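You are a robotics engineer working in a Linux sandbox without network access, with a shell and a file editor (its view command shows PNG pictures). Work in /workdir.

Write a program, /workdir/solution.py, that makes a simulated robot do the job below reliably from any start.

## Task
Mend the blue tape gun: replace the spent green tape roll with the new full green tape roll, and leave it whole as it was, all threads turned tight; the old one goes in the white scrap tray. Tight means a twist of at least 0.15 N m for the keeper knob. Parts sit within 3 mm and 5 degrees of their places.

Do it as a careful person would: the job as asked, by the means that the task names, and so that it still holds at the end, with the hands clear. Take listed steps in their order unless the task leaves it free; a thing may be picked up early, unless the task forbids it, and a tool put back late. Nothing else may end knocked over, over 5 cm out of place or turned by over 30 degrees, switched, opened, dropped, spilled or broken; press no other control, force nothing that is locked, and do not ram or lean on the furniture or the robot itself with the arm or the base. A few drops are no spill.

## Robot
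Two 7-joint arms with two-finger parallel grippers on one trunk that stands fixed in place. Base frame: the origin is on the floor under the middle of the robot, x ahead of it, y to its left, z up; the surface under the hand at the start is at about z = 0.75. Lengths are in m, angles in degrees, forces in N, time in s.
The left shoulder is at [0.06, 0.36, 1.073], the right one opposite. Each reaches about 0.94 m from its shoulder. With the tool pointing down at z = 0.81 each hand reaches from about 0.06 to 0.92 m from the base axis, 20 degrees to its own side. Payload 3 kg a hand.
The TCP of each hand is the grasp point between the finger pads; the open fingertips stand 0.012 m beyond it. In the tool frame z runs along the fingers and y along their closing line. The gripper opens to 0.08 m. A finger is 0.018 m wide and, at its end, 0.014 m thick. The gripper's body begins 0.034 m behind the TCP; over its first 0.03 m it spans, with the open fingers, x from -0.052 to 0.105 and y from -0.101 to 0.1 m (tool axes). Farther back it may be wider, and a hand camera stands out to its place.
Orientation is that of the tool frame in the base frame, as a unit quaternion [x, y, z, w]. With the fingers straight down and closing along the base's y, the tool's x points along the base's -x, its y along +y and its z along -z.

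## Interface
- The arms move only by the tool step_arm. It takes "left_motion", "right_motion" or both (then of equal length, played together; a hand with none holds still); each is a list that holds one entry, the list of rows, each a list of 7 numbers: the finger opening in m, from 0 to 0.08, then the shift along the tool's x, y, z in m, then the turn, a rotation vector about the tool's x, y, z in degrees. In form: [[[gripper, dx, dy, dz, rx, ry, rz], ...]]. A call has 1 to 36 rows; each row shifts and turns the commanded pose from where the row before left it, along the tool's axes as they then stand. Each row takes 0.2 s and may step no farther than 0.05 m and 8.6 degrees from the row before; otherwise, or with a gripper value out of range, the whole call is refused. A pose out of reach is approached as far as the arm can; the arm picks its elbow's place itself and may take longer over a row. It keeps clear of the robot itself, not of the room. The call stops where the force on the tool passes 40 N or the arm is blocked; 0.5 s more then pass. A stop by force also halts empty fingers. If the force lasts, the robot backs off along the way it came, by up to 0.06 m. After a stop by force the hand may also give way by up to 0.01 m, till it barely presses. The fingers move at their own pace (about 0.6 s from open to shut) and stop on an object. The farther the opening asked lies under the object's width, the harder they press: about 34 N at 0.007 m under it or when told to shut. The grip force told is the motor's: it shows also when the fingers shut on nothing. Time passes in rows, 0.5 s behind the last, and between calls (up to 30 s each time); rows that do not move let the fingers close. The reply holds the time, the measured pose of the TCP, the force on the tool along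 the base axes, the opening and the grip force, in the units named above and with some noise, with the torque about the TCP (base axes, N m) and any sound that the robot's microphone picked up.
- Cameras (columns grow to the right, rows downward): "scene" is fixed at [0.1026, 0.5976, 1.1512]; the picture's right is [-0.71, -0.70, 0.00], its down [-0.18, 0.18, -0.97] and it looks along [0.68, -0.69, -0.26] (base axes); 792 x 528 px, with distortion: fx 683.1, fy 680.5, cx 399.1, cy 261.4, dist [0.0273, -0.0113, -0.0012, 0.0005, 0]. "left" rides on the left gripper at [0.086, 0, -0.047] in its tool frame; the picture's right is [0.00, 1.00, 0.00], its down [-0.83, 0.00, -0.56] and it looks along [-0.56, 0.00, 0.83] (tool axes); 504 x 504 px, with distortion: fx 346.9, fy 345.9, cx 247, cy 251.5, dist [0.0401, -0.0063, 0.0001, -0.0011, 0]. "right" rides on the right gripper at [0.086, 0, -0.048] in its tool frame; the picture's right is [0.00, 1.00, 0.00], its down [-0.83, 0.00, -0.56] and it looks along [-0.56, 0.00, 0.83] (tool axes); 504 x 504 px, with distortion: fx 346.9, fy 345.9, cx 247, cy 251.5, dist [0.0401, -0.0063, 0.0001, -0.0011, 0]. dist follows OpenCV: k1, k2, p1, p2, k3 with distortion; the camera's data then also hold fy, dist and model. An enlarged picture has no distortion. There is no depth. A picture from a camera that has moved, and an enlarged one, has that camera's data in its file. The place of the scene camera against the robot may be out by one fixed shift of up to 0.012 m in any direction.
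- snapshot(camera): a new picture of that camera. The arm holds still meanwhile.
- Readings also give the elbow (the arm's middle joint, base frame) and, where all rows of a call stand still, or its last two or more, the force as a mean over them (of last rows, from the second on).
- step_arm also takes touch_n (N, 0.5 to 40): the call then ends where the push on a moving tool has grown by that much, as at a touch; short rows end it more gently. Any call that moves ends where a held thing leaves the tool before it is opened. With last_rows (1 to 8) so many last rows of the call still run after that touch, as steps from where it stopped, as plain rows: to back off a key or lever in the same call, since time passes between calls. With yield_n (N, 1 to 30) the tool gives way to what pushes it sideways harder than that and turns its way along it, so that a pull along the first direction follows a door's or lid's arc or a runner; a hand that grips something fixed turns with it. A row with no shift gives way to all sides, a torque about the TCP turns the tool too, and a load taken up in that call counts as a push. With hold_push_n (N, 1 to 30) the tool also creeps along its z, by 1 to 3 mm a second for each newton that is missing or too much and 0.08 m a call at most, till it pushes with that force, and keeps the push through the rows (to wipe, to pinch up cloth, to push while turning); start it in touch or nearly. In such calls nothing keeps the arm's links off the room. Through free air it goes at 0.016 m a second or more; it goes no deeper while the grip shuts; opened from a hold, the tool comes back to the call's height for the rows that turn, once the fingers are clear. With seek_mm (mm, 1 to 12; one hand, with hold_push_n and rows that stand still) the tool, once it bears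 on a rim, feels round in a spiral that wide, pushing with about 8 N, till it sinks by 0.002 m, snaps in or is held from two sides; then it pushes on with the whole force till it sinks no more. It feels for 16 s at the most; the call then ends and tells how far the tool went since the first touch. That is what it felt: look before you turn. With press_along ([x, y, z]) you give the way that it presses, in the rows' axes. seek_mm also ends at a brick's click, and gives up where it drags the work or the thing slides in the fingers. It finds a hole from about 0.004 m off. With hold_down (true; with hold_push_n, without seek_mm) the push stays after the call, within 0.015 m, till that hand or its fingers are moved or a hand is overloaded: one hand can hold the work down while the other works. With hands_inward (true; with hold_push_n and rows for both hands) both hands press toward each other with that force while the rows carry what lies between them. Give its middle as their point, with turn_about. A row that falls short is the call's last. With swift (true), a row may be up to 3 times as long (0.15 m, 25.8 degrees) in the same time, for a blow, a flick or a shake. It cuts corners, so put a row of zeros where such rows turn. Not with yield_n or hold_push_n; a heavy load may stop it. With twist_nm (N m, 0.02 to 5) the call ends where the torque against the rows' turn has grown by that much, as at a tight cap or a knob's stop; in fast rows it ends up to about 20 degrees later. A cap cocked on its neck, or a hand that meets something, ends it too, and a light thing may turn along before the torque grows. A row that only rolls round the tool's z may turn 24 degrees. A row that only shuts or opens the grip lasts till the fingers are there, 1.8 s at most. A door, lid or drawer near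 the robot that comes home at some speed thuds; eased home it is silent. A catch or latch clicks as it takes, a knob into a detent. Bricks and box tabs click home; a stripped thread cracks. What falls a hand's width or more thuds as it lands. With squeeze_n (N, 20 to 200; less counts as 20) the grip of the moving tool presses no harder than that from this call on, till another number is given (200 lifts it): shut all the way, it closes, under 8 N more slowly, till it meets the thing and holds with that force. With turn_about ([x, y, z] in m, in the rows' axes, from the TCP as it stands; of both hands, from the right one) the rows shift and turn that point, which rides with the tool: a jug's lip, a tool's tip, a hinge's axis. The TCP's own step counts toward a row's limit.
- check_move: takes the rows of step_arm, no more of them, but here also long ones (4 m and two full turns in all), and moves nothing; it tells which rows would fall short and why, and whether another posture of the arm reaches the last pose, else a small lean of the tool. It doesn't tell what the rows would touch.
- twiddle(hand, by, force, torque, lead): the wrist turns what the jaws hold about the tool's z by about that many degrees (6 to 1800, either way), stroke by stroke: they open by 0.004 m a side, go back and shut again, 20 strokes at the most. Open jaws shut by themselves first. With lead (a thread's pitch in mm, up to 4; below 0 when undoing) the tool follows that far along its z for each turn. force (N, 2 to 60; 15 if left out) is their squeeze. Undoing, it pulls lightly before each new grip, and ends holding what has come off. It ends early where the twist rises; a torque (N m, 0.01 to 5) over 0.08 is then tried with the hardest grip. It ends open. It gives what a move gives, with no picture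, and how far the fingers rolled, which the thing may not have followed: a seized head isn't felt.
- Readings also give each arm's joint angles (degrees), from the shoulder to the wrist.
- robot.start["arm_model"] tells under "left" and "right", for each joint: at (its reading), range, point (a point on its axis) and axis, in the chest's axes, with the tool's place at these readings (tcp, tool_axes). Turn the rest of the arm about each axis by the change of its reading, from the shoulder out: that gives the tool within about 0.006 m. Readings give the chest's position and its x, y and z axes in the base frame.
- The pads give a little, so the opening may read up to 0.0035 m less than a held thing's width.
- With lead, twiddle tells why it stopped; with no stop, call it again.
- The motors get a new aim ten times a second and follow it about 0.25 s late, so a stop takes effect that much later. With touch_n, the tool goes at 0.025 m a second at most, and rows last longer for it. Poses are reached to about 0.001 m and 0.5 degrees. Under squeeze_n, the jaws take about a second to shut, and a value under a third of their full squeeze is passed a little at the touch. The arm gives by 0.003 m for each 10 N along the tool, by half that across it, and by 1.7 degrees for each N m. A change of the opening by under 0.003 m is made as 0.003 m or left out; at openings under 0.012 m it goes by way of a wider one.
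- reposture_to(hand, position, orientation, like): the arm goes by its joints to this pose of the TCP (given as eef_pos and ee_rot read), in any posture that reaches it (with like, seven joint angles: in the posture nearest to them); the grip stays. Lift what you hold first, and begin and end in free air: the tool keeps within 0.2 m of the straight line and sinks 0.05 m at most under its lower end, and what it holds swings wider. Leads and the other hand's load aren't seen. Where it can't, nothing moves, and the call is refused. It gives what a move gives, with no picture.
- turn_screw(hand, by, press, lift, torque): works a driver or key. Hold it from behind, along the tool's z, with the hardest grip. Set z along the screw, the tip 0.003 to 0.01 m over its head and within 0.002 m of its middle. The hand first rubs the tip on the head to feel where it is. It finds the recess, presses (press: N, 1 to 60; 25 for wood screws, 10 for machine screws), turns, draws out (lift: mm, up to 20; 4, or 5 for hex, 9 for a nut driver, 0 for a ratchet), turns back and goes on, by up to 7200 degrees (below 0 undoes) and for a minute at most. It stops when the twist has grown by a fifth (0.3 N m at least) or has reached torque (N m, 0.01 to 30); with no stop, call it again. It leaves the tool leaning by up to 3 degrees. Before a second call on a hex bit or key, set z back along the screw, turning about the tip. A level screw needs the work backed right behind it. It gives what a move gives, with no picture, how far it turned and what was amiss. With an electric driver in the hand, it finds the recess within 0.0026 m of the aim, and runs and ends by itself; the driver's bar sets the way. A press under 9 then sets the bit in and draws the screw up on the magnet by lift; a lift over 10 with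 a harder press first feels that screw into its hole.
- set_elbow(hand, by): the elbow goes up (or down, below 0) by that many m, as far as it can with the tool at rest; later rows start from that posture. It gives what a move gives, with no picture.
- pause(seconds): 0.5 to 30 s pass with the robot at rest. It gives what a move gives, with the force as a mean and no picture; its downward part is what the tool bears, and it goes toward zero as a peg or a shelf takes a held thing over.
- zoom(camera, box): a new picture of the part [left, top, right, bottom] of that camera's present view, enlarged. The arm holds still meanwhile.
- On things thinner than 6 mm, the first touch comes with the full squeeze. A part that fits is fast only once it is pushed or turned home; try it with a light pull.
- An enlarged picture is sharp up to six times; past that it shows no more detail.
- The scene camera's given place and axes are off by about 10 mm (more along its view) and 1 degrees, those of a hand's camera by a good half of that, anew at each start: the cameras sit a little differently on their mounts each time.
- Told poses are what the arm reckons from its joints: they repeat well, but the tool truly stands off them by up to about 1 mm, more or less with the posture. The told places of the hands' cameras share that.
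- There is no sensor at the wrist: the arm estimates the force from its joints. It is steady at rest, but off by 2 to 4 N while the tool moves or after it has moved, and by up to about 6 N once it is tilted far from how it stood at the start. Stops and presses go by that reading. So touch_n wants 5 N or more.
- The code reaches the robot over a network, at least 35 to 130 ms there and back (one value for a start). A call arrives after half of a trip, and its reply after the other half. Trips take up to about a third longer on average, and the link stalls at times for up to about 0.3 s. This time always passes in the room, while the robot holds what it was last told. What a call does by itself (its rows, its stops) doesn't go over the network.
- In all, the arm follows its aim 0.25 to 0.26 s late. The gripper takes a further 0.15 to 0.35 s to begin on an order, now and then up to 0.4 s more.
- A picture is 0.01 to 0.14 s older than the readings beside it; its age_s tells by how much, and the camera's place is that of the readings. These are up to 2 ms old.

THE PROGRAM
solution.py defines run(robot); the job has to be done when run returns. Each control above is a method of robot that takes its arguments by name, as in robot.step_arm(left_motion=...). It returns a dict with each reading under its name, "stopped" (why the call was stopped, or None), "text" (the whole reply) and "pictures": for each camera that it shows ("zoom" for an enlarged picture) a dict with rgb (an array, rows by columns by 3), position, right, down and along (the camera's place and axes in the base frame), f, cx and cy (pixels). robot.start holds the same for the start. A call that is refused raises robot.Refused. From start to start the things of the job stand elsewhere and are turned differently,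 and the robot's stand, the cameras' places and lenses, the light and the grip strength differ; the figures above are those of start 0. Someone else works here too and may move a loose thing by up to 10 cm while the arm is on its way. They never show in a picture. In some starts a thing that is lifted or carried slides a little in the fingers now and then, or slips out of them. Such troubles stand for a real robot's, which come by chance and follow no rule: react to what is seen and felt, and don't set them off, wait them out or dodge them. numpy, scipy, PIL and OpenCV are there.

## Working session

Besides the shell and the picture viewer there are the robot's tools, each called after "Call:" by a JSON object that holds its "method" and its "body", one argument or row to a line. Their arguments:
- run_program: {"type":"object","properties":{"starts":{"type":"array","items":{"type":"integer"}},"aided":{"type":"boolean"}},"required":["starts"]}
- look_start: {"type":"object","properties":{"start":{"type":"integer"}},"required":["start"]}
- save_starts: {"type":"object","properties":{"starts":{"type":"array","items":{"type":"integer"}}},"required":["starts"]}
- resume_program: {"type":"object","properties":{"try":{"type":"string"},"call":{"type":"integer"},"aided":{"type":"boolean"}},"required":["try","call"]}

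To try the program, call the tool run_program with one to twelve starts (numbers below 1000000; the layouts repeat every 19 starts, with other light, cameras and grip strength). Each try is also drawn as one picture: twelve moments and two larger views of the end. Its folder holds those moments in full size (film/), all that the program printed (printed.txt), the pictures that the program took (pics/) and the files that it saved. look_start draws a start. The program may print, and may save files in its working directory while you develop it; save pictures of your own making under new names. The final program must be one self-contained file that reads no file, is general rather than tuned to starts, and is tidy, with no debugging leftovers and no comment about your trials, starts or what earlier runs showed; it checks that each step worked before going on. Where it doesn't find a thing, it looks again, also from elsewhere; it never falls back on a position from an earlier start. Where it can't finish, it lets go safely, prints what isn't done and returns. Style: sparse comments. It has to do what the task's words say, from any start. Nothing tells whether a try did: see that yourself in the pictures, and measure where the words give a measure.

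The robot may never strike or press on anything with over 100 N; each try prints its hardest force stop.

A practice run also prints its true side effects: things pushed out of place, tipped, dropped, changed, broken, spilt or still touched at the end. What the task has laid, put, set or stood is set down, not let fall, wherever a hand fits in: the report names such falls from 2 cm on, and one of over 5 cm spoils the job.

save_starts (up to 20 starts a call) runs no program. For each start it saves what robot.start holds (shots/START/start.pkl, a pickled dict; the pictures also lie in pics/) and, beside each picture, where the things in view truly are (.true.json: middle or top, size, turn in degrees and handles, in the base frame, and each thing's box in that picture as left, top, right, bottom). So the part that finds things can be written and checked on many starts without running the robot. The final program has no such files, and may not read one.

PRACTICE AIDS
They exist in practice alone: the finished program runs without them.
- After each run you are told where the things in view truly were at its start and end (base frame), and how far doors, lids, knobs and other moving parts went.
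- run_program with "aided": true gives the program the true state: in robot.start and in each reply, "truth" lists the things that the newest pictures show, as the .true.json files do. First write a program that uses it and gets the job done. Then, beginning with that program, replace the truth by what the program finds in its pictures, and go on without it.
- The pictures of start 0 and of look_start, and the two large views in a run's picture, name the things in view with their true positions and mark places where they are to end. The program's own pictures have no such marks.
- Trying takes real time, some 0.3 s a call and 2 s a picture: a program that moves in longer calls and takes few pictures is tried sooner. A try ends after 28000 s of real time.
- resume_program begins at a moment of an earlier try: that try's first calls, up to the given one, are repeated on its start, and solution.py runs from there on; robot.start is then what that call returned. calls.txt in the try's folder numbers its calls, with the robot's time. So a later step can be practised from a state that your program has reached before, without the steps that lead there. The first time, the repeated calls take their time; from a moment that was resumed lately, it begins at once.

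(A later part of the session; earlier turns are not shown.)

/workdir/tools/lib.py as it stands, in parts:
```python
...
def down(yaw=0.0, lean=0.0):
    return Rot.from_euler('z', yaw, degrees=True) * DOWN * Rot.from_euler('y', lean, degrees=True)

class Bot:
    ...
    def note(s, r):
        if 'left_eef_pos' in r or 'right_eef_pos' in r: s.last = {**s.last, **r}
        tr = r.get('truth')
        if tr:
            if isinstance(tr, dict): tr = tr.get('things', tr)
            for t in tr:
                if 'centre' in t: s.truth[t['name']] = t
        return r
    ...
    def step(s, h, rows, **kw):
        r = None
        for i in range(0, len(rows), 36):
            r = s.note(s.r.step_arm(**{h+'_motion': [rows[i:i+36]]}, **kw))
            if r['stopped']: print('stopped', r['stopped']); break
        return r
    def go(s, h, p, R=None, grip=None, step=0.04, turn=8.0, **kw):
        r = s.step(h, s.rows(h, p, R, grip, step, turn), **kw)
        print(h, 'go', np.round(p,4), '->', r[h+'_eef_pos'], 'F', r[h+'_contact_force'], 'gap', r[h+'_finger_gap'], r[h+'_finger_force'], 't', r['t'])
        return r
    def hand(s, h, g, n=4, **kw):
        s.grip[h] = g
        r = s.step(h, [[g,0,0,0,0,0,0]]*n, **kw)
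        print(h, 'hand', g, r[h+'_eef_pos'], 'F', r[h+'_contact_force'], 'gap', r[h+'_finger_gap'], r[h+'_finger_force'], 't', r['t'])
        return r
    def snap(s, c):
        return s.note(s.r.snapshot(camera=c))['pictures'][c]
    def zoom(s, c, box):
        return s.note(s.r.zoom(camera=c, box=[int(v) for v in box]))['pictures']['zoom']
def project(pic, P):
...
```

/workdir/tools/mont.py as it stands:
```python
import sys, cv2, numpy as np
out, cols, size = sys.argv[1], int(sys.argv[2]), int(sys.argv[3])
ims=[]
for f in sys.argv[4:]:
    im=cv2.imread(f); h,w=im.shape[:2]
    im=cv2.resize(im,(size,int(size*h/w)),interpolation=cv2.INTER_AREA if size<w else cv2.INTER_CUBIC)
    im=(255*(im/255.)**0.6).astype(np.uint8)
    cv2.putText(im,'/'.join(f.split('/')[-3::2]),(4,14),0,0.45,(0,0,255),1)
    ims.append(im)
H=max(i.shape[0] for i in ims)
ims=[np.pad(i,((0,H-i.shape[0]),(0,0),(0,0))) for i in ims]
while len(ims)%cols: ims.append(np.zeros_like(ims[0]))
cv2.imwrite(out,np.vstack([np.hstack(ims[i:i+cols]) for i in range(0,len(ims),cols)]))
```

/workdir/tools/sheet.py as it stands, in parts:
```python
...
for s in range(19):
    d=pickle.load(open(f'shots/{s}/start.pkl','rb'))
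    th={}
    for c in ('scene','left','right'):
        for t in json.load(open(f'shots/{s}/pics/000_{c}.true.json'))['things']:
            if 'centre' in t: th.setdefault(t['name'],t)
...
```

View /workdir/view/a.png

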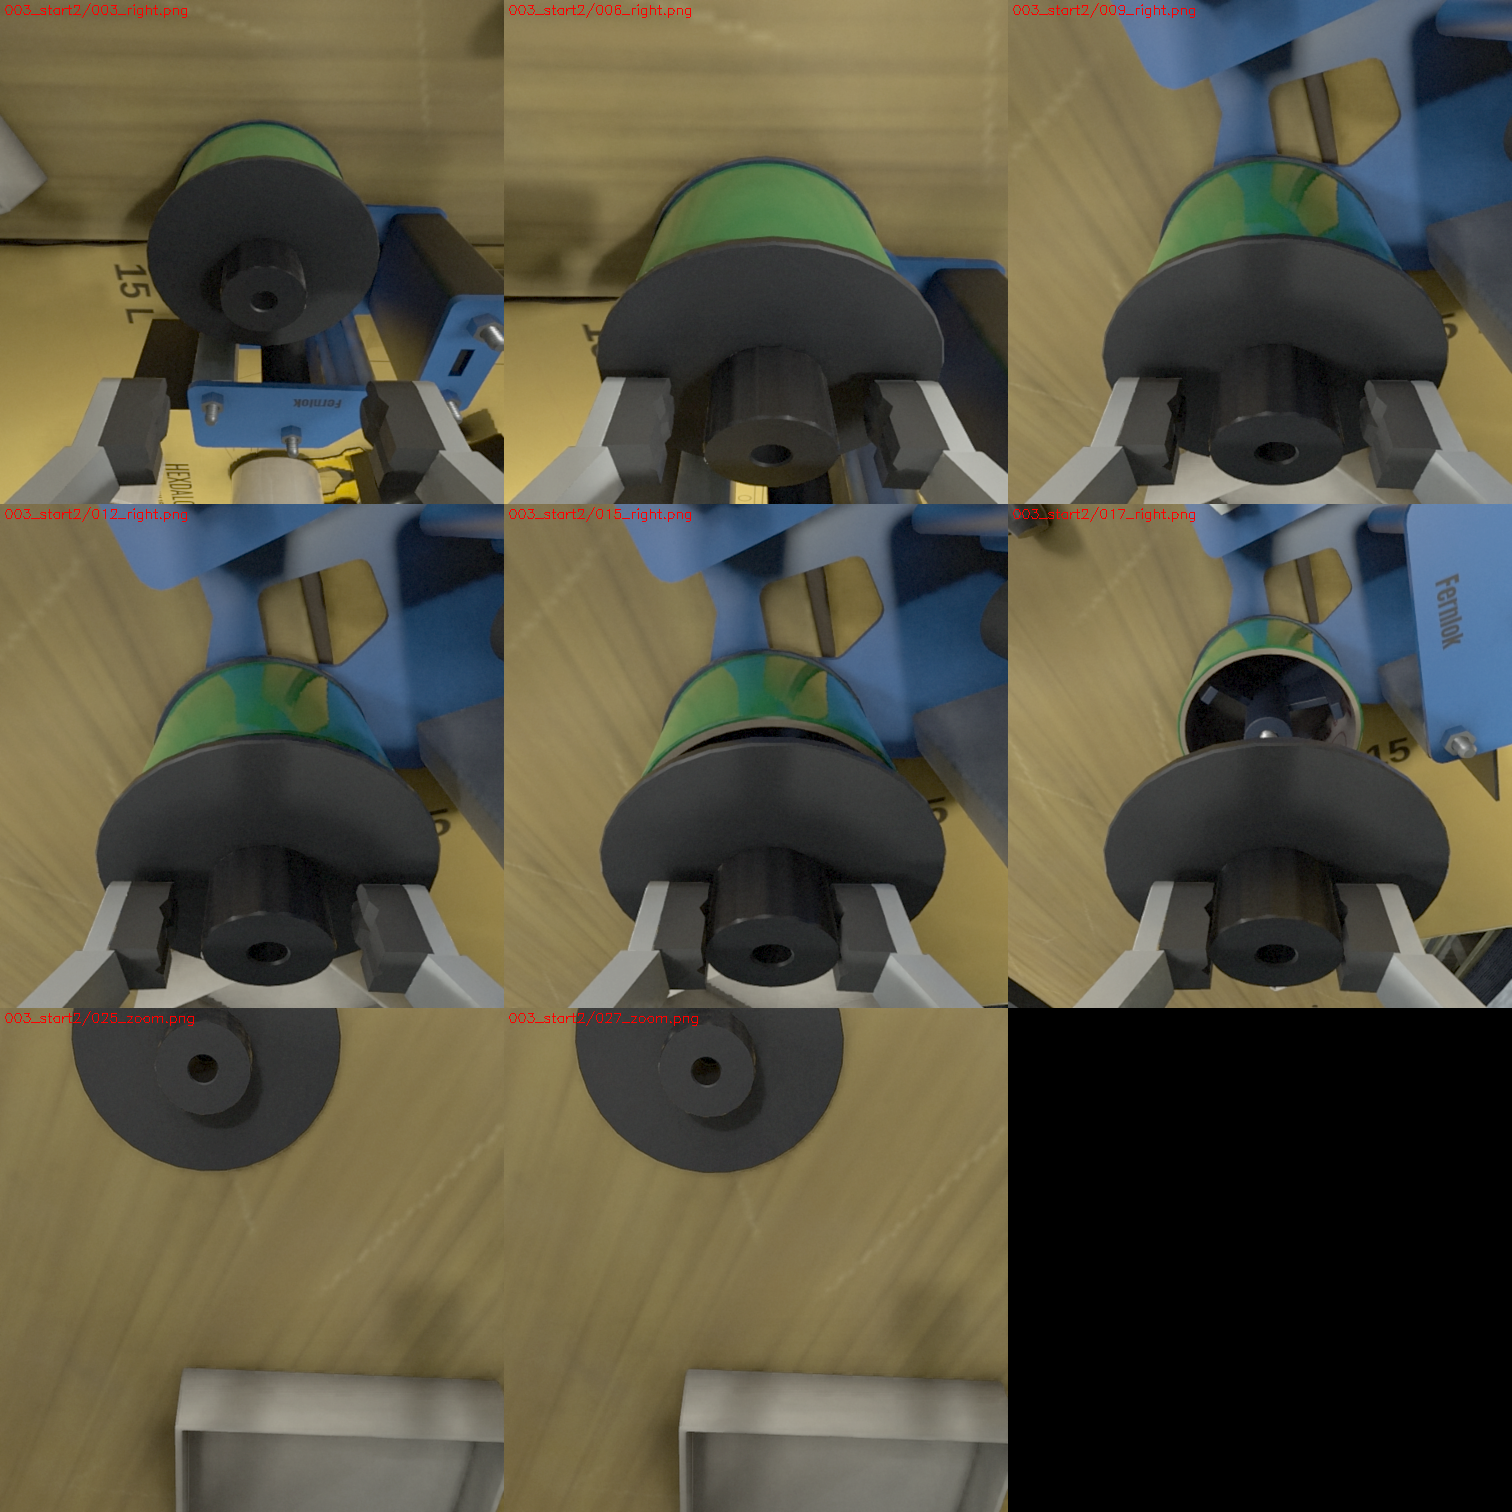

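```bash
cd /workdir && cat > tools/ex3.py <<'E'
def look(b, h, k, yaw, lean, dist, half=120):
    R = down(yaw, lean)
    along = R.apply([-0.5625,0,0.8268])
    cam = np.array(k) - along*dist
    r = b.go(h, cam - R.apply([0.086,0,-0.048]), R)
    return b.zoom(h, [247-half,251-half,247+half,251+half])
def short(r):
    print('\n'.join(l for l in r['text'].split('\n') if not l.startswith(('left','chest'))))
def run(robot):
    b = Bot(robot)
    k = np.array([0.598,-0.102,0.81])
    short(robot.start)
    rows = b.rows('right',[0.55,-0.1,0.95],down(0))
    print(robot.check_move(right_motion=[rows]))
    r = b.go('right', [0.55,-0.1,0.95],down(0))
    short(r)
    r = b.note(robot.reposture_to(hand='right', position=[0.55,-0.1,0.95], orientation=[0,1,0,0], like=[12,0,7,120,2,60,18]))
    short(r)
    for yaw, lean, dist in ((0,0,0.2),(0,-25,0.22),(0,30,0.2),(60,15,0.2)):
        b.grip['right']=0.08
        look(b,'right',[k[0],k[1],0.81],yaw,lean,dist, 100)
E
cat tools/lib.py tools/ex3.py > solution.py
```

```text
(no output)
```

Call:
{"method": "resume_program", "body": {
  "try": "003_start2",
  "call": 18,
  "aided": true
}}

```text
start 2: the program ran to its end; ended at 212 s after 11 calls; force stops 0; side effects: none; picture: runs/004_start2/film.png
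truly, at the start (base frame, m): blue tape gun middle [0.638, -0.027, 0.792], turned -89.0 degrees; full green tape roll middle [0.677, 0.27, 0.774], turned -85.0 degrees; keeper knob middle [0.601, -0.095, 0.822], turned -89.0 degrees; spent green tape roll middle [0.601, -0.095, 0.787], turned -89.0 degrees; white scrap tray top [0.555, -0.298, 0.754], turned -69.0 degrees; ball of used tape middle [0.528, 0.185, 0.762], turned 10.0 degrees; marker pen middle [0.515, 0.07, 0.759], turned -86.0 degrees; white scrap tray middle [0.555, -0.298, 0.767], turned -69.0 degrees; ball of used tape middle [0.582, 0.275, 0.762], turned -40.0 degrees; ball of used tape middle [0.502, 0.335, 0.762], turned -90.0 degrees; tape middle [0.845, -0.238, 0.774], turned to 0.0 degrees (shut 0.0, open 75.0); tape middle [0.859, -0.259, 0.774], turned to 0.0 degrees (shut 0.0, open 75.0); tape middle [0.844, -0.213, 0.774], turned to 0.0 degrees (shut 0.0, open 75.0); empty tape core middle [0.538, 0.44, 0.774], turned -50.0 degrees; tape middle [0.849, -0.202, 0.774], turned to 0.0 degrees (shut 0.0, open 75.0); tape middle [0.882, -0.269, 0.774], turned to 0.0 degrees (shut 0.0, open 75.0)
truly, at the end (base frame, m): blue tape gun middle [0.631, -0.032, 0.792], turned -86.0 degrees; full green tape roll middle [0.677, 0.27, 0.774], turned -85.0 degrees; keeper knob middle [0.42, -0.119, 0.76], turned 8.0 degrees; spent green tape roll middle [0.598, -0.102, 0.787], turned -85.0 degrees; white scrap tray top [0.555, -0.298, 0.754], turned -69.0 degrees; marker pen middle [0.515, 0.07, 0.759], turned -86.0 degrees; white scrap tray middle [0.555, -0.298, 0.767], turned -69.0 degrees; ball of used tape middle [0.502, 0.335, 0.762], turned -90.0 degrees; empty tape core middle [0.538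, 0.44, 0.774], turned -50.0 degrees; tape middle [0.865, -0.058, 0.781], turned to 0.0 degrees (shut 0.0, open 75.0); ball of used tape middle [0.582, 0.275, 0.762], turned -40.0 degrees; tape middle [0.849, -0.202, 0.774], turned to 0.0 degrees (shut 0.0, open 75.0); tape middle [0.844, -0.213, 0.774], turned to 0.0 degrees (shut 0.0, open 75.0); tape middle [0.857, -0.192, 0.774], turned to 0.0 degrees (shut 0.0, open 75.0); tape middle [0.877, -0.037, 0.781], turned to 0.0 degrees (shut 0.0, open 75.0); tape middle [0.867, -0.184, 0.774], turned to 0.0 degrees (shut 0.0, open 75.0)
truly, parts that move: tape turns from 0 (shut) to 75 (open) degrees: 0 at the start, 0 to 0 on the way, 0 at the end; tape turns from 0 (shut) to 75 (open) degrees: 0 at the start, 0 to 0 on the way, 0 at the end; tape turns from 0 (shut) to 75 (open) degrees: 0 at the start, 0 to 0 on the way, 0 at the end; tape turns from 0 (shut) to 75 (open) degrees: 0 at the start, 0 to 0 on the way, 0 at the end; tape turns from 0 (shut) to 75 (open) degrees: 0 at the start, 0 to 0 on the way, 0 at the end; tape turns from 0 (shut) to 75 (open) degrees: 0 at the start, 0 to 0 on the way, 0 at the end; tape turns from 0 (shut) to 75 (open) degrees: 0 at the start, 0 to 0 on the way, 0 at the end; tape turns from 0 (shut) to 75 (open) degrees: 0 at the start, 0 to 0 on the way, 0 at the end
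: [0.598, -0.102, 0.787], 'size': [0.083, 0.083, 0.048], 'yaw': -85.0, 'tilt': 0, 'foot_top_z': [0.763, 0.812]}, {'name': 'white scrap tray', 'top': [0.555, -0.298, 0.754], 'size': [0.14, 0.13], 'yaw': -69.0}, {'name': 'marker pen', 'centre': [0.515, 0.07, 0.759], 'size': [0.135, 0.02, 0.018], 'yaw': -86.0, 'tilt': 0, 'foot_top_z': [0.75, 0.768]}, {'name': 'ball of used tape', 'centre': [0.502, 0.335, 0.762], 'size': [0.034, 0.028, 0.024], 'yaw': -90.0, 'tilt': 0, 'foot_top_z': [0.75, 0.774]}, {'name': 'empty tape core', 'centre': [0.538, 0.44, 0.774], 'size': [0.083, 0.083, 0.048], 'yaw': -50.0, 'tilt': 0, 'foot_top_z': [0.75, 0.798]}, {'name': 'white scrap tray', 'centre': [0.555, -0.298, 0.767], 'size': [0.15, 0.14, 0.035], 'yaw': -69.0, 'tilt': 0, 'foot_top_z': [0.75, 0.785]}, {'name': 'ball of used tape', 'centre': [0.582, 0.275, 0.762], 'size': [0.034, 0.028, 0.024], 'yaw': -40.0, 'tilt': 0, 'foot_top_z': [0.75, 0.774]}, {'name': 'ball of used tape', 'centre': [0.528, 0.185, 0.762], 'size': [0.034, 0.028, 0.024], 'yaw': 10.0, 'tilt': 0, 'foot_top_z': [0.75, 0.774]}], 'pictures': {}}
right go [ 0.55 -0.1   0.95] -> [0.4377, -0.1159, 0.9508] F [-0.3, -0.7, -0.3] gap 0.0602 0.0 t 197.2
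t: 197.2
right_eef_pos: [0.4377, -0.1159, 0.9508]
right_ee_rot: [0.55, 0.835, 0.003, -0.004]
right_contact_force: [-0.3, -0.7, -0.3]
right_wrist_torque: [-0.14, -0.07, 0.1]
right_finger_gap: 0.0602
right_finger_force: 0.0
right_joint angles: [-53.0, 98.7, 104.2, 138.0, -85.0, 105.4, -208.6]
right_elbow: [0.314, -0.5641, 1.045]
right hand out of reach, approached as far as the arm can: row 2 (row 2: joint 2, 7 at its end (1 is at the shoulder); short by 0.008 m and 4.0 degrees)
right joints allow a turn about the tool's z of: [330.0, 0.0]
t: 204.4
right_eef_pos: [0.5501, -0.1002, 0.9502]
right_ee_rot: [0.002, 1.0, -0.001, 0.0]
right_contact_force: [-1.7, -1.2, -0.4]
right_wrist_torque: [0.07, -0.19, 0.19]
right_finger_gap: 0.0602
right_finger_force: 0.0
right_joint angles: [30.9, 10.1, -3.0, 124.8, 0.6, 45.2, 27.8]
right_elbow: [0.179, -0.293, 1.3699]
right go [ 0.5715 -0.102   0.9274] -> [0.5712, -0.1019, 0.9271] F [0.0, -2.0, -0.7] gap 0.0799 0.1 t 205.8
right go [ 0.5072 -0.102   0.9154] -> [0.5071, -0.1012, 0.9153] F [0.3, -0.3, -0.8] gap 0.0799 0.1 t 207.3
right go [ 0.6337 -0.102   0.9249] -> [0.6337, -0.1018, 0.9253] F [-0.5, -2.2, -1.7] gap 0.0799 0.0 t 209.5
right go [ 0.6004 -0.0979  0.9302] -> [0.6004, -0.0982, 0.9301] F [-0.3, -2.9, 0.2] gap 0.0799 0.0 t 211.9
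```

```bash
cd /workdir && python3 tools/mont.py view/a.png 2 640 $(ls runs/004_start2/pics/*zoom*.png | tail -4)
```

```text
(no output)
```

View /workdir/view/a.png

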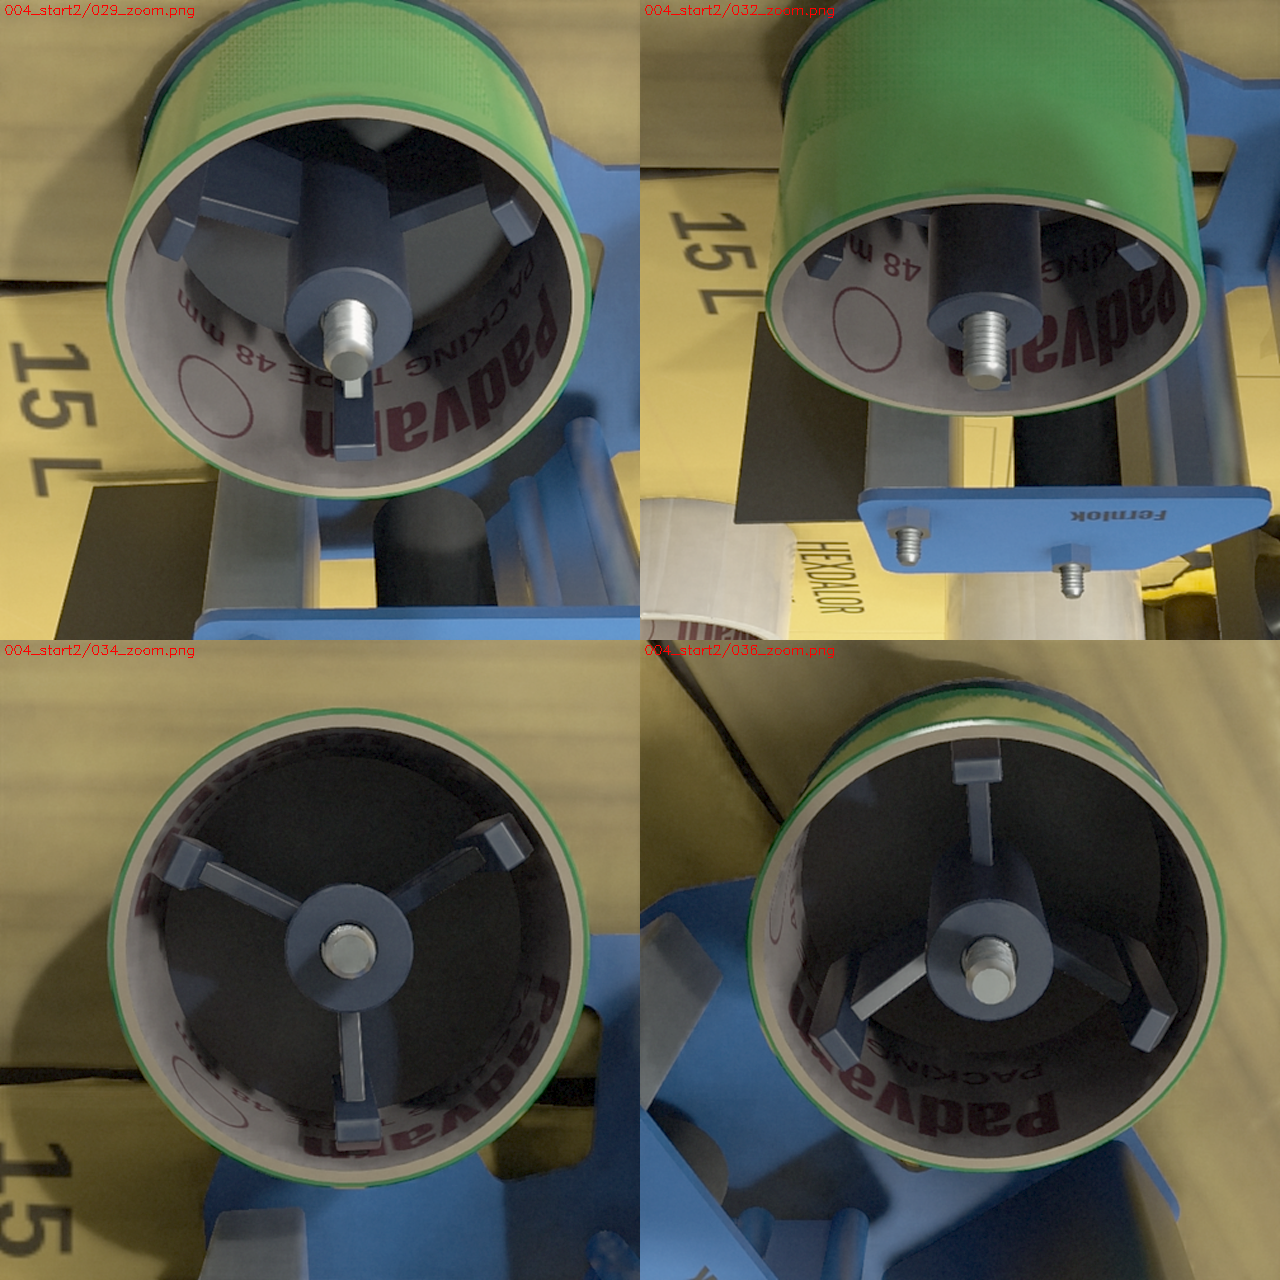

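```bash
cd /workdir && cat > tools/ex4.py <<'E'
def look(b, h, k, yaw, lean, dist, half=120):
    R = down(yaw, lean)
    along = R.apply([-0.5625,0,0.8268])
    cam = np.array(k) - along*dist
    r = b.go(h, cam - R.apply([0.086,0,-0.048]), R)
    return b.zoom(h, [247-half,251-half,247+half,251+half])
def short(r):
    print('\n'.join(l for l in r['text'].split('\n') if not l.startswith(('left','chest'))))
def tr(b,*names):
    for n in names:
        t=b.truth[n]; print('   ',n,t['centre'],t['yaw'],t['tilt'],t['foot_top_z'])
def run(robot):
    b = Bot(robot)
    k = np.array([0.598,-0.102,0.81])
    r = b.note(robot.reposture_to(hand='right', position=[0.55,-0.1,0.95], orientation=[0,1,0,0], like=[12,0,7,120,2,60,18]))
    g = k + [-0.040,0,0]
    b.go('right',[g[0],g[1],0.86],down(90),grip=0.02)
    b.snap('right')
    b.go('right',[g[0],g[1],0.806],down(90),step=0.01, touch_n=6)
    b.snap('right')
    b.hand('right',0.0, squeeze_n=30)
    b.snap('right'); tr(b,'spent green tape roll','blue tape gun')
    for dz in (0.003,0.003,0.004,0.01,0.01,0.015,0.025):
        r=b.step('right',[[0,0,0,-dz/2,0,0,0]]*2+[[0,0,0,0,0,0,0]]*2)
        print(r['right_eef_pos'], r['right_contact_force'], r['right_wrist_torque'], r['right_finger_gap'], r['right_finger_force'])
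        b.snap('right'); tr(b,'spent green tape roll','blue tape gun')
    b.go('right',[0.555-0.04,-0.298,0.88])
    b.go('right',[0.555-0.04,-0.298,0.81])
    b.snap('right')
    b.go('right',[0.555-0.04,-0.298,0.79],touch_n=5)
    b.hand('right',0.02)
    b.go('right',[0.555-0.04,-0.298,0.92])
    for yaw, lean, dist in ((0,0,0.2),(0,-35,0.22),(0,30,0.2),(90,-10,0.2)):
        b.grip['right']=0.08
        look(b,'right',[k[0],k[1],0.80],yaw,lean,dist, 100)
    tr(b,'spent green tape roll','blue tape gun')
E
cat tools/lib.py tools/ex4.py > solution.py
```

```text
(no output)
```

Call:
{"method": "resume_program", "body": {
  "try": "003_start2",
  "call": 18,
  "aided": true
}}

```text
start 2: the program ran to its end; ended at 240 s after 35 calls; force stops 0; side effects: none; picture: runs/005_start2/film.png
truly, at the start (base frame, m): blue tape gun middle [0.638, -0.027, 0.792], turned -89.0 degrees; full green tape roll middle [0.677, 0.27, 0.774], turned -85.0 degrees; keeper knob middle [0.601, -0.095, 0.822], turned -89.0 degrees; spent green tape roll middle [0.601, -0.095, 0.787], turned -89.0 degrees; white scrap tray top [0.555, -0.298, 0.754], turned -69.0 degrees; ball of used tape middle [0.528, 0.185, 0.762], turned 10.0 degrees; marker pen middle [0.515, 0.07, 0.759], turned -86.0 degrees; white scrap tray middle [0.555, -0.298, 0.767], turned -69.0 degrees; ball of used tape middle [0.582, 0.275, 0.762], turned -40.0 degrees; ball of used tape middle [0.502, 0.335, 0.762], turned -90.0 degrees; tape middle [0.845, -0.238, 0.774], turned to 0.0 degrees (shut 0.0, open 75.0); tape middle [0.859, -0.259, 0.774], turned to 0.0 degrees (shut 0.0, open 75.0); tape middle [0.844, -0.213, 0.774], turned to 0.0 degrees (shut 0.0, open 75.0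); empty tape core middle [0.538, 0.44, 0.774], turned -50.0 degrees; tape middle [0.849, -0.202, 0.774], turned to 0.0 degrees (shut 0.0, open 75.0); tape middle [0.882, -0.269, 0.774], turned to 0.0 degrees (shut 0.0, open 75.0)
truly, at the end (base frame, m): blue tape gun middle [0.63, -0.032, 0.792], turned -86.0 degrees; full green tape roll middle [0.677, 0.27, 0.774], turned -85.0 degrees; keeper knob middle [0.42, -0.119, 0.76], turned 8.0 degrees; spent green tape roll middle [0.554, -0.298, 0.778], turned -86.0 degrees; white scrap tray middle [0.555, -0.298, 0.767], turned -69.0 degrees; marker pen middle [0.515, 0.07, 0.759], turned -86.0 degrees; ball of used tape middle [0.502, 0.335, 0.762], turned -90.0 degrees; empty tape core middle [0.538, 0.44, 0.774], turned -50.0 degrees; tape middle [0.857, -0.192, 0.774], turned to 0.0 degrees (shut 0.0, open 75.0); tape middle [0.867, -0.184, 0.774], turned to 0.0 degrees (shut 0.0, open 75.0); ball of used tape middle [0.582, 0.275, 0.762], turned -40.0 degrees; tape middle [0.877, -0.037, 0.781], turned to 0.0 degrees (shut 0.0, open 75.0); spare tape roll middle [0.888, -0.224, 0.774], turned -90.0 degrees; ball of used tape middle [0.528, 0.185, 0.762], turned 10.0 degrees; tape gun brake nut middle [0.907, -0.069, 0.801], turned to 0.0 degrees (shut 0.0, open 180.0); nearly used up tape roll middle [0.907, -0.069, 0.782], turned -90.0 degrees
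truly, parts that move: tape turns from 0 (shut) to 75 (open) degrees: 0 at the start, 0 to 0 on the way, 0 at the end; tape turns from 0 (shut) to 75 (open) degrees: 0 at the start, 0 to 0 on the way, 0 at the end; tape turns from 0 (shut) to 75 (open) degrees: 0 at the start, 0 to 0 on the way, 0 at the end; tape turns from 0 (shut) to 75 (open) degrees: 0 at the start, 0 to 0 on the way, 0 at the end; tape turns from 0 (shut) to 75 (open) degrees: 0 at the start, 0 to 0 on the way, 0 at the end; tape turns from 0 (shut) to 75 (open) degrees: 0 at the start, 0 to 0 on the way, 0 at the end; tape turns from 0 (shut) to 75 (open) degrees: 0 at the start, 0 to 0 on the way, 0 at the end; tape turns from 0 (shut) to 75 (open) degrees: 0 at the start, 0 to 0 on the way, 0 at the end
[0.5579, -0.1025, 0.812] [-1.0, -2.3, -1.6] [0.11, -0.07, 0.05] 0.0038 37.2
    spent green tape roll [0.597, -0.103, 0.793] -86.0 0 [0.769, 0.817]
    blue tape gun [0.631, -0.032, 0.792] -86.0 0 [0.75, 0.834]
[0.558, -0.1023, 0.816] [-0.2, -3.0, -2.6] [0.28, 0.07, 0.07] 0.0038 36.9
    spent green tape roll [0.597, -0.103, 0.797] -86.0 0 [0.773, 0.821]
    blue tape gun [0.631, -0.032, 0.792] -86.0 0 [0.75, 0.834]
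[0.5578, -0.1023, 0.8257] [-1.6, -2.0, -2.5] [0.13, -0.13, 0.06] 0.0038 37.3
    spent green tape roll [0.597, -0.102, 0.807] -86.0 0 [0.783, 0.831]
    blue tape gun [0.631, -0.032, 0.792] -86.0 0 [0.75, 0.834]
[0.5578, -0.1024, 0.836] [0.6, -0.8, -2.7] [0.06, 0.01, 0.06] 0.0038 37.3
    spent green tape roll [0.597, -0.102, 0.817] -86.0 0 [0.793, 0.842]
    blue tape gun [0.63, -0.032, 0.792] -86.0 0 [0.75, 0.834]
[0.5576, -0.1025, 0.8505] [-0.4, -0.8, -2.5] [0.14, -0.1, 0.05] 0.0038 36.8
    spent green tape roll [0.597, -0.103, 0.832] -86.0 0 [0.807, 0.856]
    blue tape gun [0.63, -0.032, 0.792] -86.0 0 [0.75, 0.834]
[0.5581, -0.1028, 0.8759] [-0.2, -1.4, -0.3] [0.06, 0.06, 0.03] 0.0038 37.4
    spent green tape roll [0.598, -0.103, 0.857] -86.0 0 [0.832, 0.881]
    blue tape gun [0.63, -0.032, 0.792] -86.0 0 [0.75, 0.834]
right go [ 0.515 -0.298  0.88 ] -> [0.5141, -0.2976, 0.8801] F [-0.6, -1.0, -1.2] gap 0.0038 37.0 t 222.9
right go [ 0.515 -0.298  0.81 ] -> [0.516, -0.2978, 0.8095] F [0.2, -1.2, -0.7] gap 0.0038 37.0 t 224.0
stopped stopped in row 1 (right hand): the force on the tool changed by as much as was asked; the commanded pose now lies on the row's line, as far along as the tool got
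right go [ 0.515 -0.298  0.79 ] -> [0.5154, -0.2975, 0.7965] F [-0.5, -1.5, -0.1] gap 0.0038 36.8 t 225.6
right hand 0.02 [0.5146, -0.2977, 0.7965] F [-1.1, -1.5, -0.5] gap 0.0197 0.1 t 227.4
right go [ 0.515 -0.298  0.92 ] -> [0.515, -0.2988, 0.9207] F [1.2, -1.9, -0.3] gap 0.0197 0.1 t 228.9
right go [ 0.5715 -0.102   0.9174] -> [0.5721, -0.1027, 0.9167] F [-0.1, -2.7, -0.9] gap 0.0799 0.1 t 231.9
right go [ 0.4903 -0.102   0.888 ] -> [0.4903, -0.1014, 0.8888] F [-1.1, -0.3, -1.6] gap 0.0799 0.1 t 234.1
right go [ 0.6337 -0.102   0.9149] -> [0.6339, -0.1027, 0.9147] F [-0.5, -2.7, -1.2] gap 0.0799 0.0 t 236.7
right go [ 0.598  -0.1485  0.911 ] -> [0.5975, -0.1483, 0.9107] F [0.5, -1.7, -1.1] gap 0.0799 0.1 t 240.1
    spent green tape roll [0.554, -0.298, 0.778] -86.0 0 [0.754, 0.802]
    blue tape gun [0.63, -0.032, 0.792] -86.0 0 [0.75, 0.834]
```

```bash
cd /workdir && cat runs/005_start2/printed.txt | cut -c1-200;  python3 tools/mont.py view/a.png 4 400 $(ls runs/005_start2/pics/*right.png | tail -11 | sed -n '1p;2p;3p;6p;8p;9p;10p;11p') $(ls runs/005_start2/pics/*zoom*.png | tail -4)
```

```text
right go [ 0.558 -0.102  0.86 ] -> [0.5577, -0.1016, 0.86] F [0.4, -1.3, -1.4] gap 0.0202 0.0 t 204.9
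right go [ 0.558 -0.102  0.806] -> [0.5579, -0.1026, 0.8062] F [-0.4, -1.4, -0.5] gap 0.0202 0.0 t 207.9
right hand 0.0 [0.5581, -0.1027, 0.8063] F [-0.3, -1.9, -0.4] gap 0.0038 37.0 t 210.2
    spent green tape roll [0.598, -0.103, 0.788] -86.0 0 [0.763, 0.812]
    blue tape gun [0.631, -0.032, 0.792] -86.0 0 [0.75, 0.834]
[0.5581, -0.1026, 0.8084] [-0.7, -2.2, -1.0] [0.1, -0.05, 0.17] 0.0038 37.5
    spent green tape roll [0.597, -0.103, 0.79] -86.0 0 [0.765, 0.814]
    blue tape gun [0.631, -0.032, 0.792] -86.0 0 [0.75, 0.834]
[0.5579, -0.1025, 0.812] [-1.0, -2.3, -1.6] [0.11, -0.07, 0.05] 0.0038 37.2
    spent green tape roll [0.597, -0.103, 0.793] -86.0 0 [0.769, 0.817]
    blue tape gun [0.631, -0.032, 0.792] -86.0 0 [0.75, 0.834]
[0.558, -0.1023, 0.816] [-0.2, -3.0, -2.6] [0.28, 0.07, 0.07] 0.0038 36.9
    spent green tape roll [0.597, -0.103, 0.797] -86.0 0 [0.773, 0.821]
    blue tape gun [0.631, -0.032, 0.792] -86.0 0 [0.75, 0.834]
[0.5578, -0.1023, 0.8257] [-1.6, -2.0, -2.5] [0.13, -0.13, 0.06] 0.0038 37.3
    spent green tape roll [0.597, -0.102, 0.807] -86.0 0 [0.783, 0.831]
    blue tape gun [0.631, -0.032, 0.792] -86.0 0 [0.75, 0.834]
[0.5578, -0.1024, 0.836] [0.6, -0.8, -2.7] [0.06, 0.01, 0.06] 0.0038 37.3
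    spent green tape roll [0.597, -0.102, 0.817] -86.0 0 [0.793, 0.842]
    blue tape gun [0.63, -0.032, 0.792] -86.0 0 [0.75, 0.834]
[0.5576, -0.1025, 0.8505] [-0.4, -0.8, -2.5] [0.14, -0.1, 0.05] 0.0038 36.8
    spent green tape roll [0.597, -0.103, 0.832] -86.0 0 [0.807, 0.856]
    blue tape gun [0.63, -0.032, 0.792] -86.0 0 [0.75, 0.834]
[0.5581, -0.1028, 0.8759] [-0.2, -1.4, -0.3] [0.06, 0.06, 0.03] 0.0038 37.4
    spent green tape roll [0.598, -0.103, 0.857] -86.0 0 [0.832, 0.881]
    blue tape gun [0.63, -0.032, 0.792] -86.0 0 [0.75, 0.834]
right go [ 0.515 -0.298  0.88 ] -> [0.5141, -0.2976, 0.8801] F [-0.6, -1.0, -1.2] gap 0.0038 37.0 t 222.9
right go [ 0.515 -0.298  0.81 ] -> [0.516, -0.2978, 0.8095] F [0.2, -1.2, -0.7] gap 0.0038 37.0 t 224.0
stopped stopped in row 1 (right hand): the force on the tool changed by as much as was asked; the commanded pose now lies on the row's line, as far along as the tool got
right go [ 0.515 -0.298  0.79 ] -> [0.5154, -0.2975, 0.7965] F [-0.5, -1.5, -0.1] gap 0.0038 36.8 t 225.6
right hand 0.02 [0.5146, -0.2977, 0.7965] F [-1.1, -1.5, -0.5] gap 0.0197 0.1 t 227.4
right go [ 0.515 -0.298  0.92 ] -> [0.515, -0.2988, 0.9207] F [1.2, -1.9, -0.3] gap 0.0197 0.1 t 228.9
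right go [ 0.5715 -0.102   0.9174] -> [0.5721, -0.1027, 0.9167] F [-0.1, -2.7, -0.9] gap 0.0799 0.1 t 231.9
right go [ 0.4903 -0.102   0.888 ] -> [0.4903, -0.1014, 0.8888] F [-1.1, -0.3, -1.6] gap 0.0799 0.1 t 234.1
right go [ 0.6337 -0.102   0.9149] -> [0.6339, -0.1027, 0.9147] F [-0.5, -2.7, -1.2] gap 0.0799 0.0 t 236.7
right go [ 0.598  -0.1485  0.911 ] -> [0.5975, -0.1483, 0.9107] F [0.5, -1.7, -1.1] gap 0.0799 0.1 t 240.1
    spent green tape roll [0.554, -0.298, 0.778] -86.0 0 [0.754, 0.802]
    blue tape gun [0.63, -0.032, 0.792] -86.0 0 [0.75, 0.834]
```

View /workdir/view/a.png

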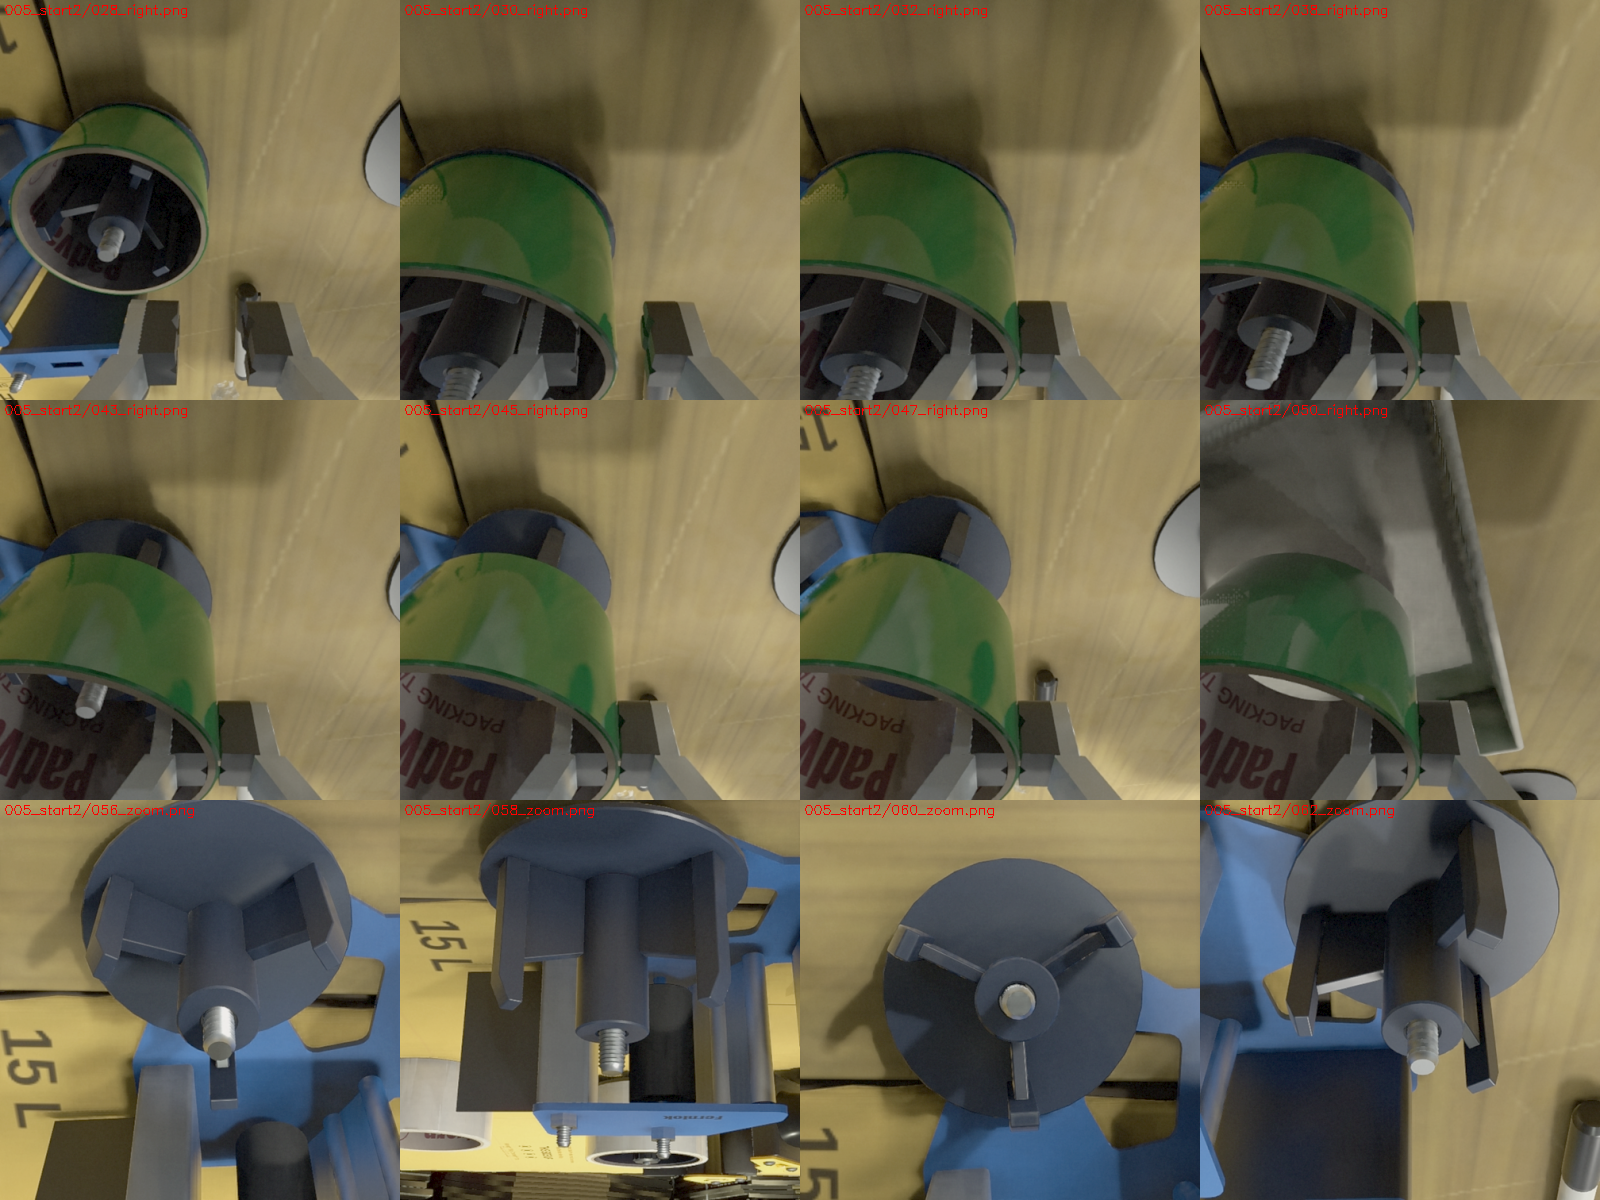

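```bash
cd /workdir && df -h . | tail -1; cat > tools/ortho0.py <<'E'
import sys; sys.path.insert(0,'tools')
from lib import *
import json
def truth(s):
    th={}
    for c in ('scene','left','right'):
        for t in json.load(open(f'shots/{s}/pics/000_{c}.true.json'))['things']:
            if 'centre' in t: th.setdefault(t['name'],t)
    return th
out=[]
for z in (0.787,0.822):
  row=[]
  for s,c in ((3,'scene'),(12,'right'),(2,'left')):
    d=pickle.load(open(f'shots/{s}/start.pkl','rb')); th=truth(s)
    k=np.array(th['keeper knob']['centre']); a=np.radians(th['blue tape gun']['yaw']+90)
    u,v=np.meshgrid(np.arange(-0.09,0.23,0.0005),np.arange(-0.06,0.14,0.0005))
    P=np.stack([k[0]+v*np.cos(a)-u*np.sin(a),k[1]+v*np.sin(a)+u*np.cos(a),np.full_like(u,z)],-1)
    pic=d['pictures'][c]
    m=project(pic,P.reshape(-1,3)).reshape(*u.shape,2).astype(np.float32)
    im=cv2.remap(pic['rgb'],m[...,0],m[...,1],cv2.INTER_CUBIC)
    im=(255*(im/255.)**0.55).astype(np.uint8)
    for g in np.arange(-0.08,0.23,0.02):
        x=int(round((g+0.09)/0.0005)); cv2.line(im,(x,0),(x,400),(255,255,255) if abs(g)>1e-6 else (255,0,0),1); cv2.putText(im,str(int(round(g*1000))),(x+1,10),0,0.35,(255,0,0))
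    for g in np.arange(-0.04,0.14,0.02):
        y=int(round((g+0.06)/0.0005)); cv2.line(im,(0,y),(640,y),(255,255,255) if abs(g)>1e-6 else (255,0,0),1); cv2.putText(im,str(int(round(g*1000))),(0,y-1),0,0.35,(255,0,0))
    row.append(im)
  out.append(np.vstack(row))
cv2.imwrite('view/a.png',np.hstack(out)[...,::-1])
E
python3 tools/ortho0.py
```

```text
/dev/vda        252G  1.5G   80G   2% /
```

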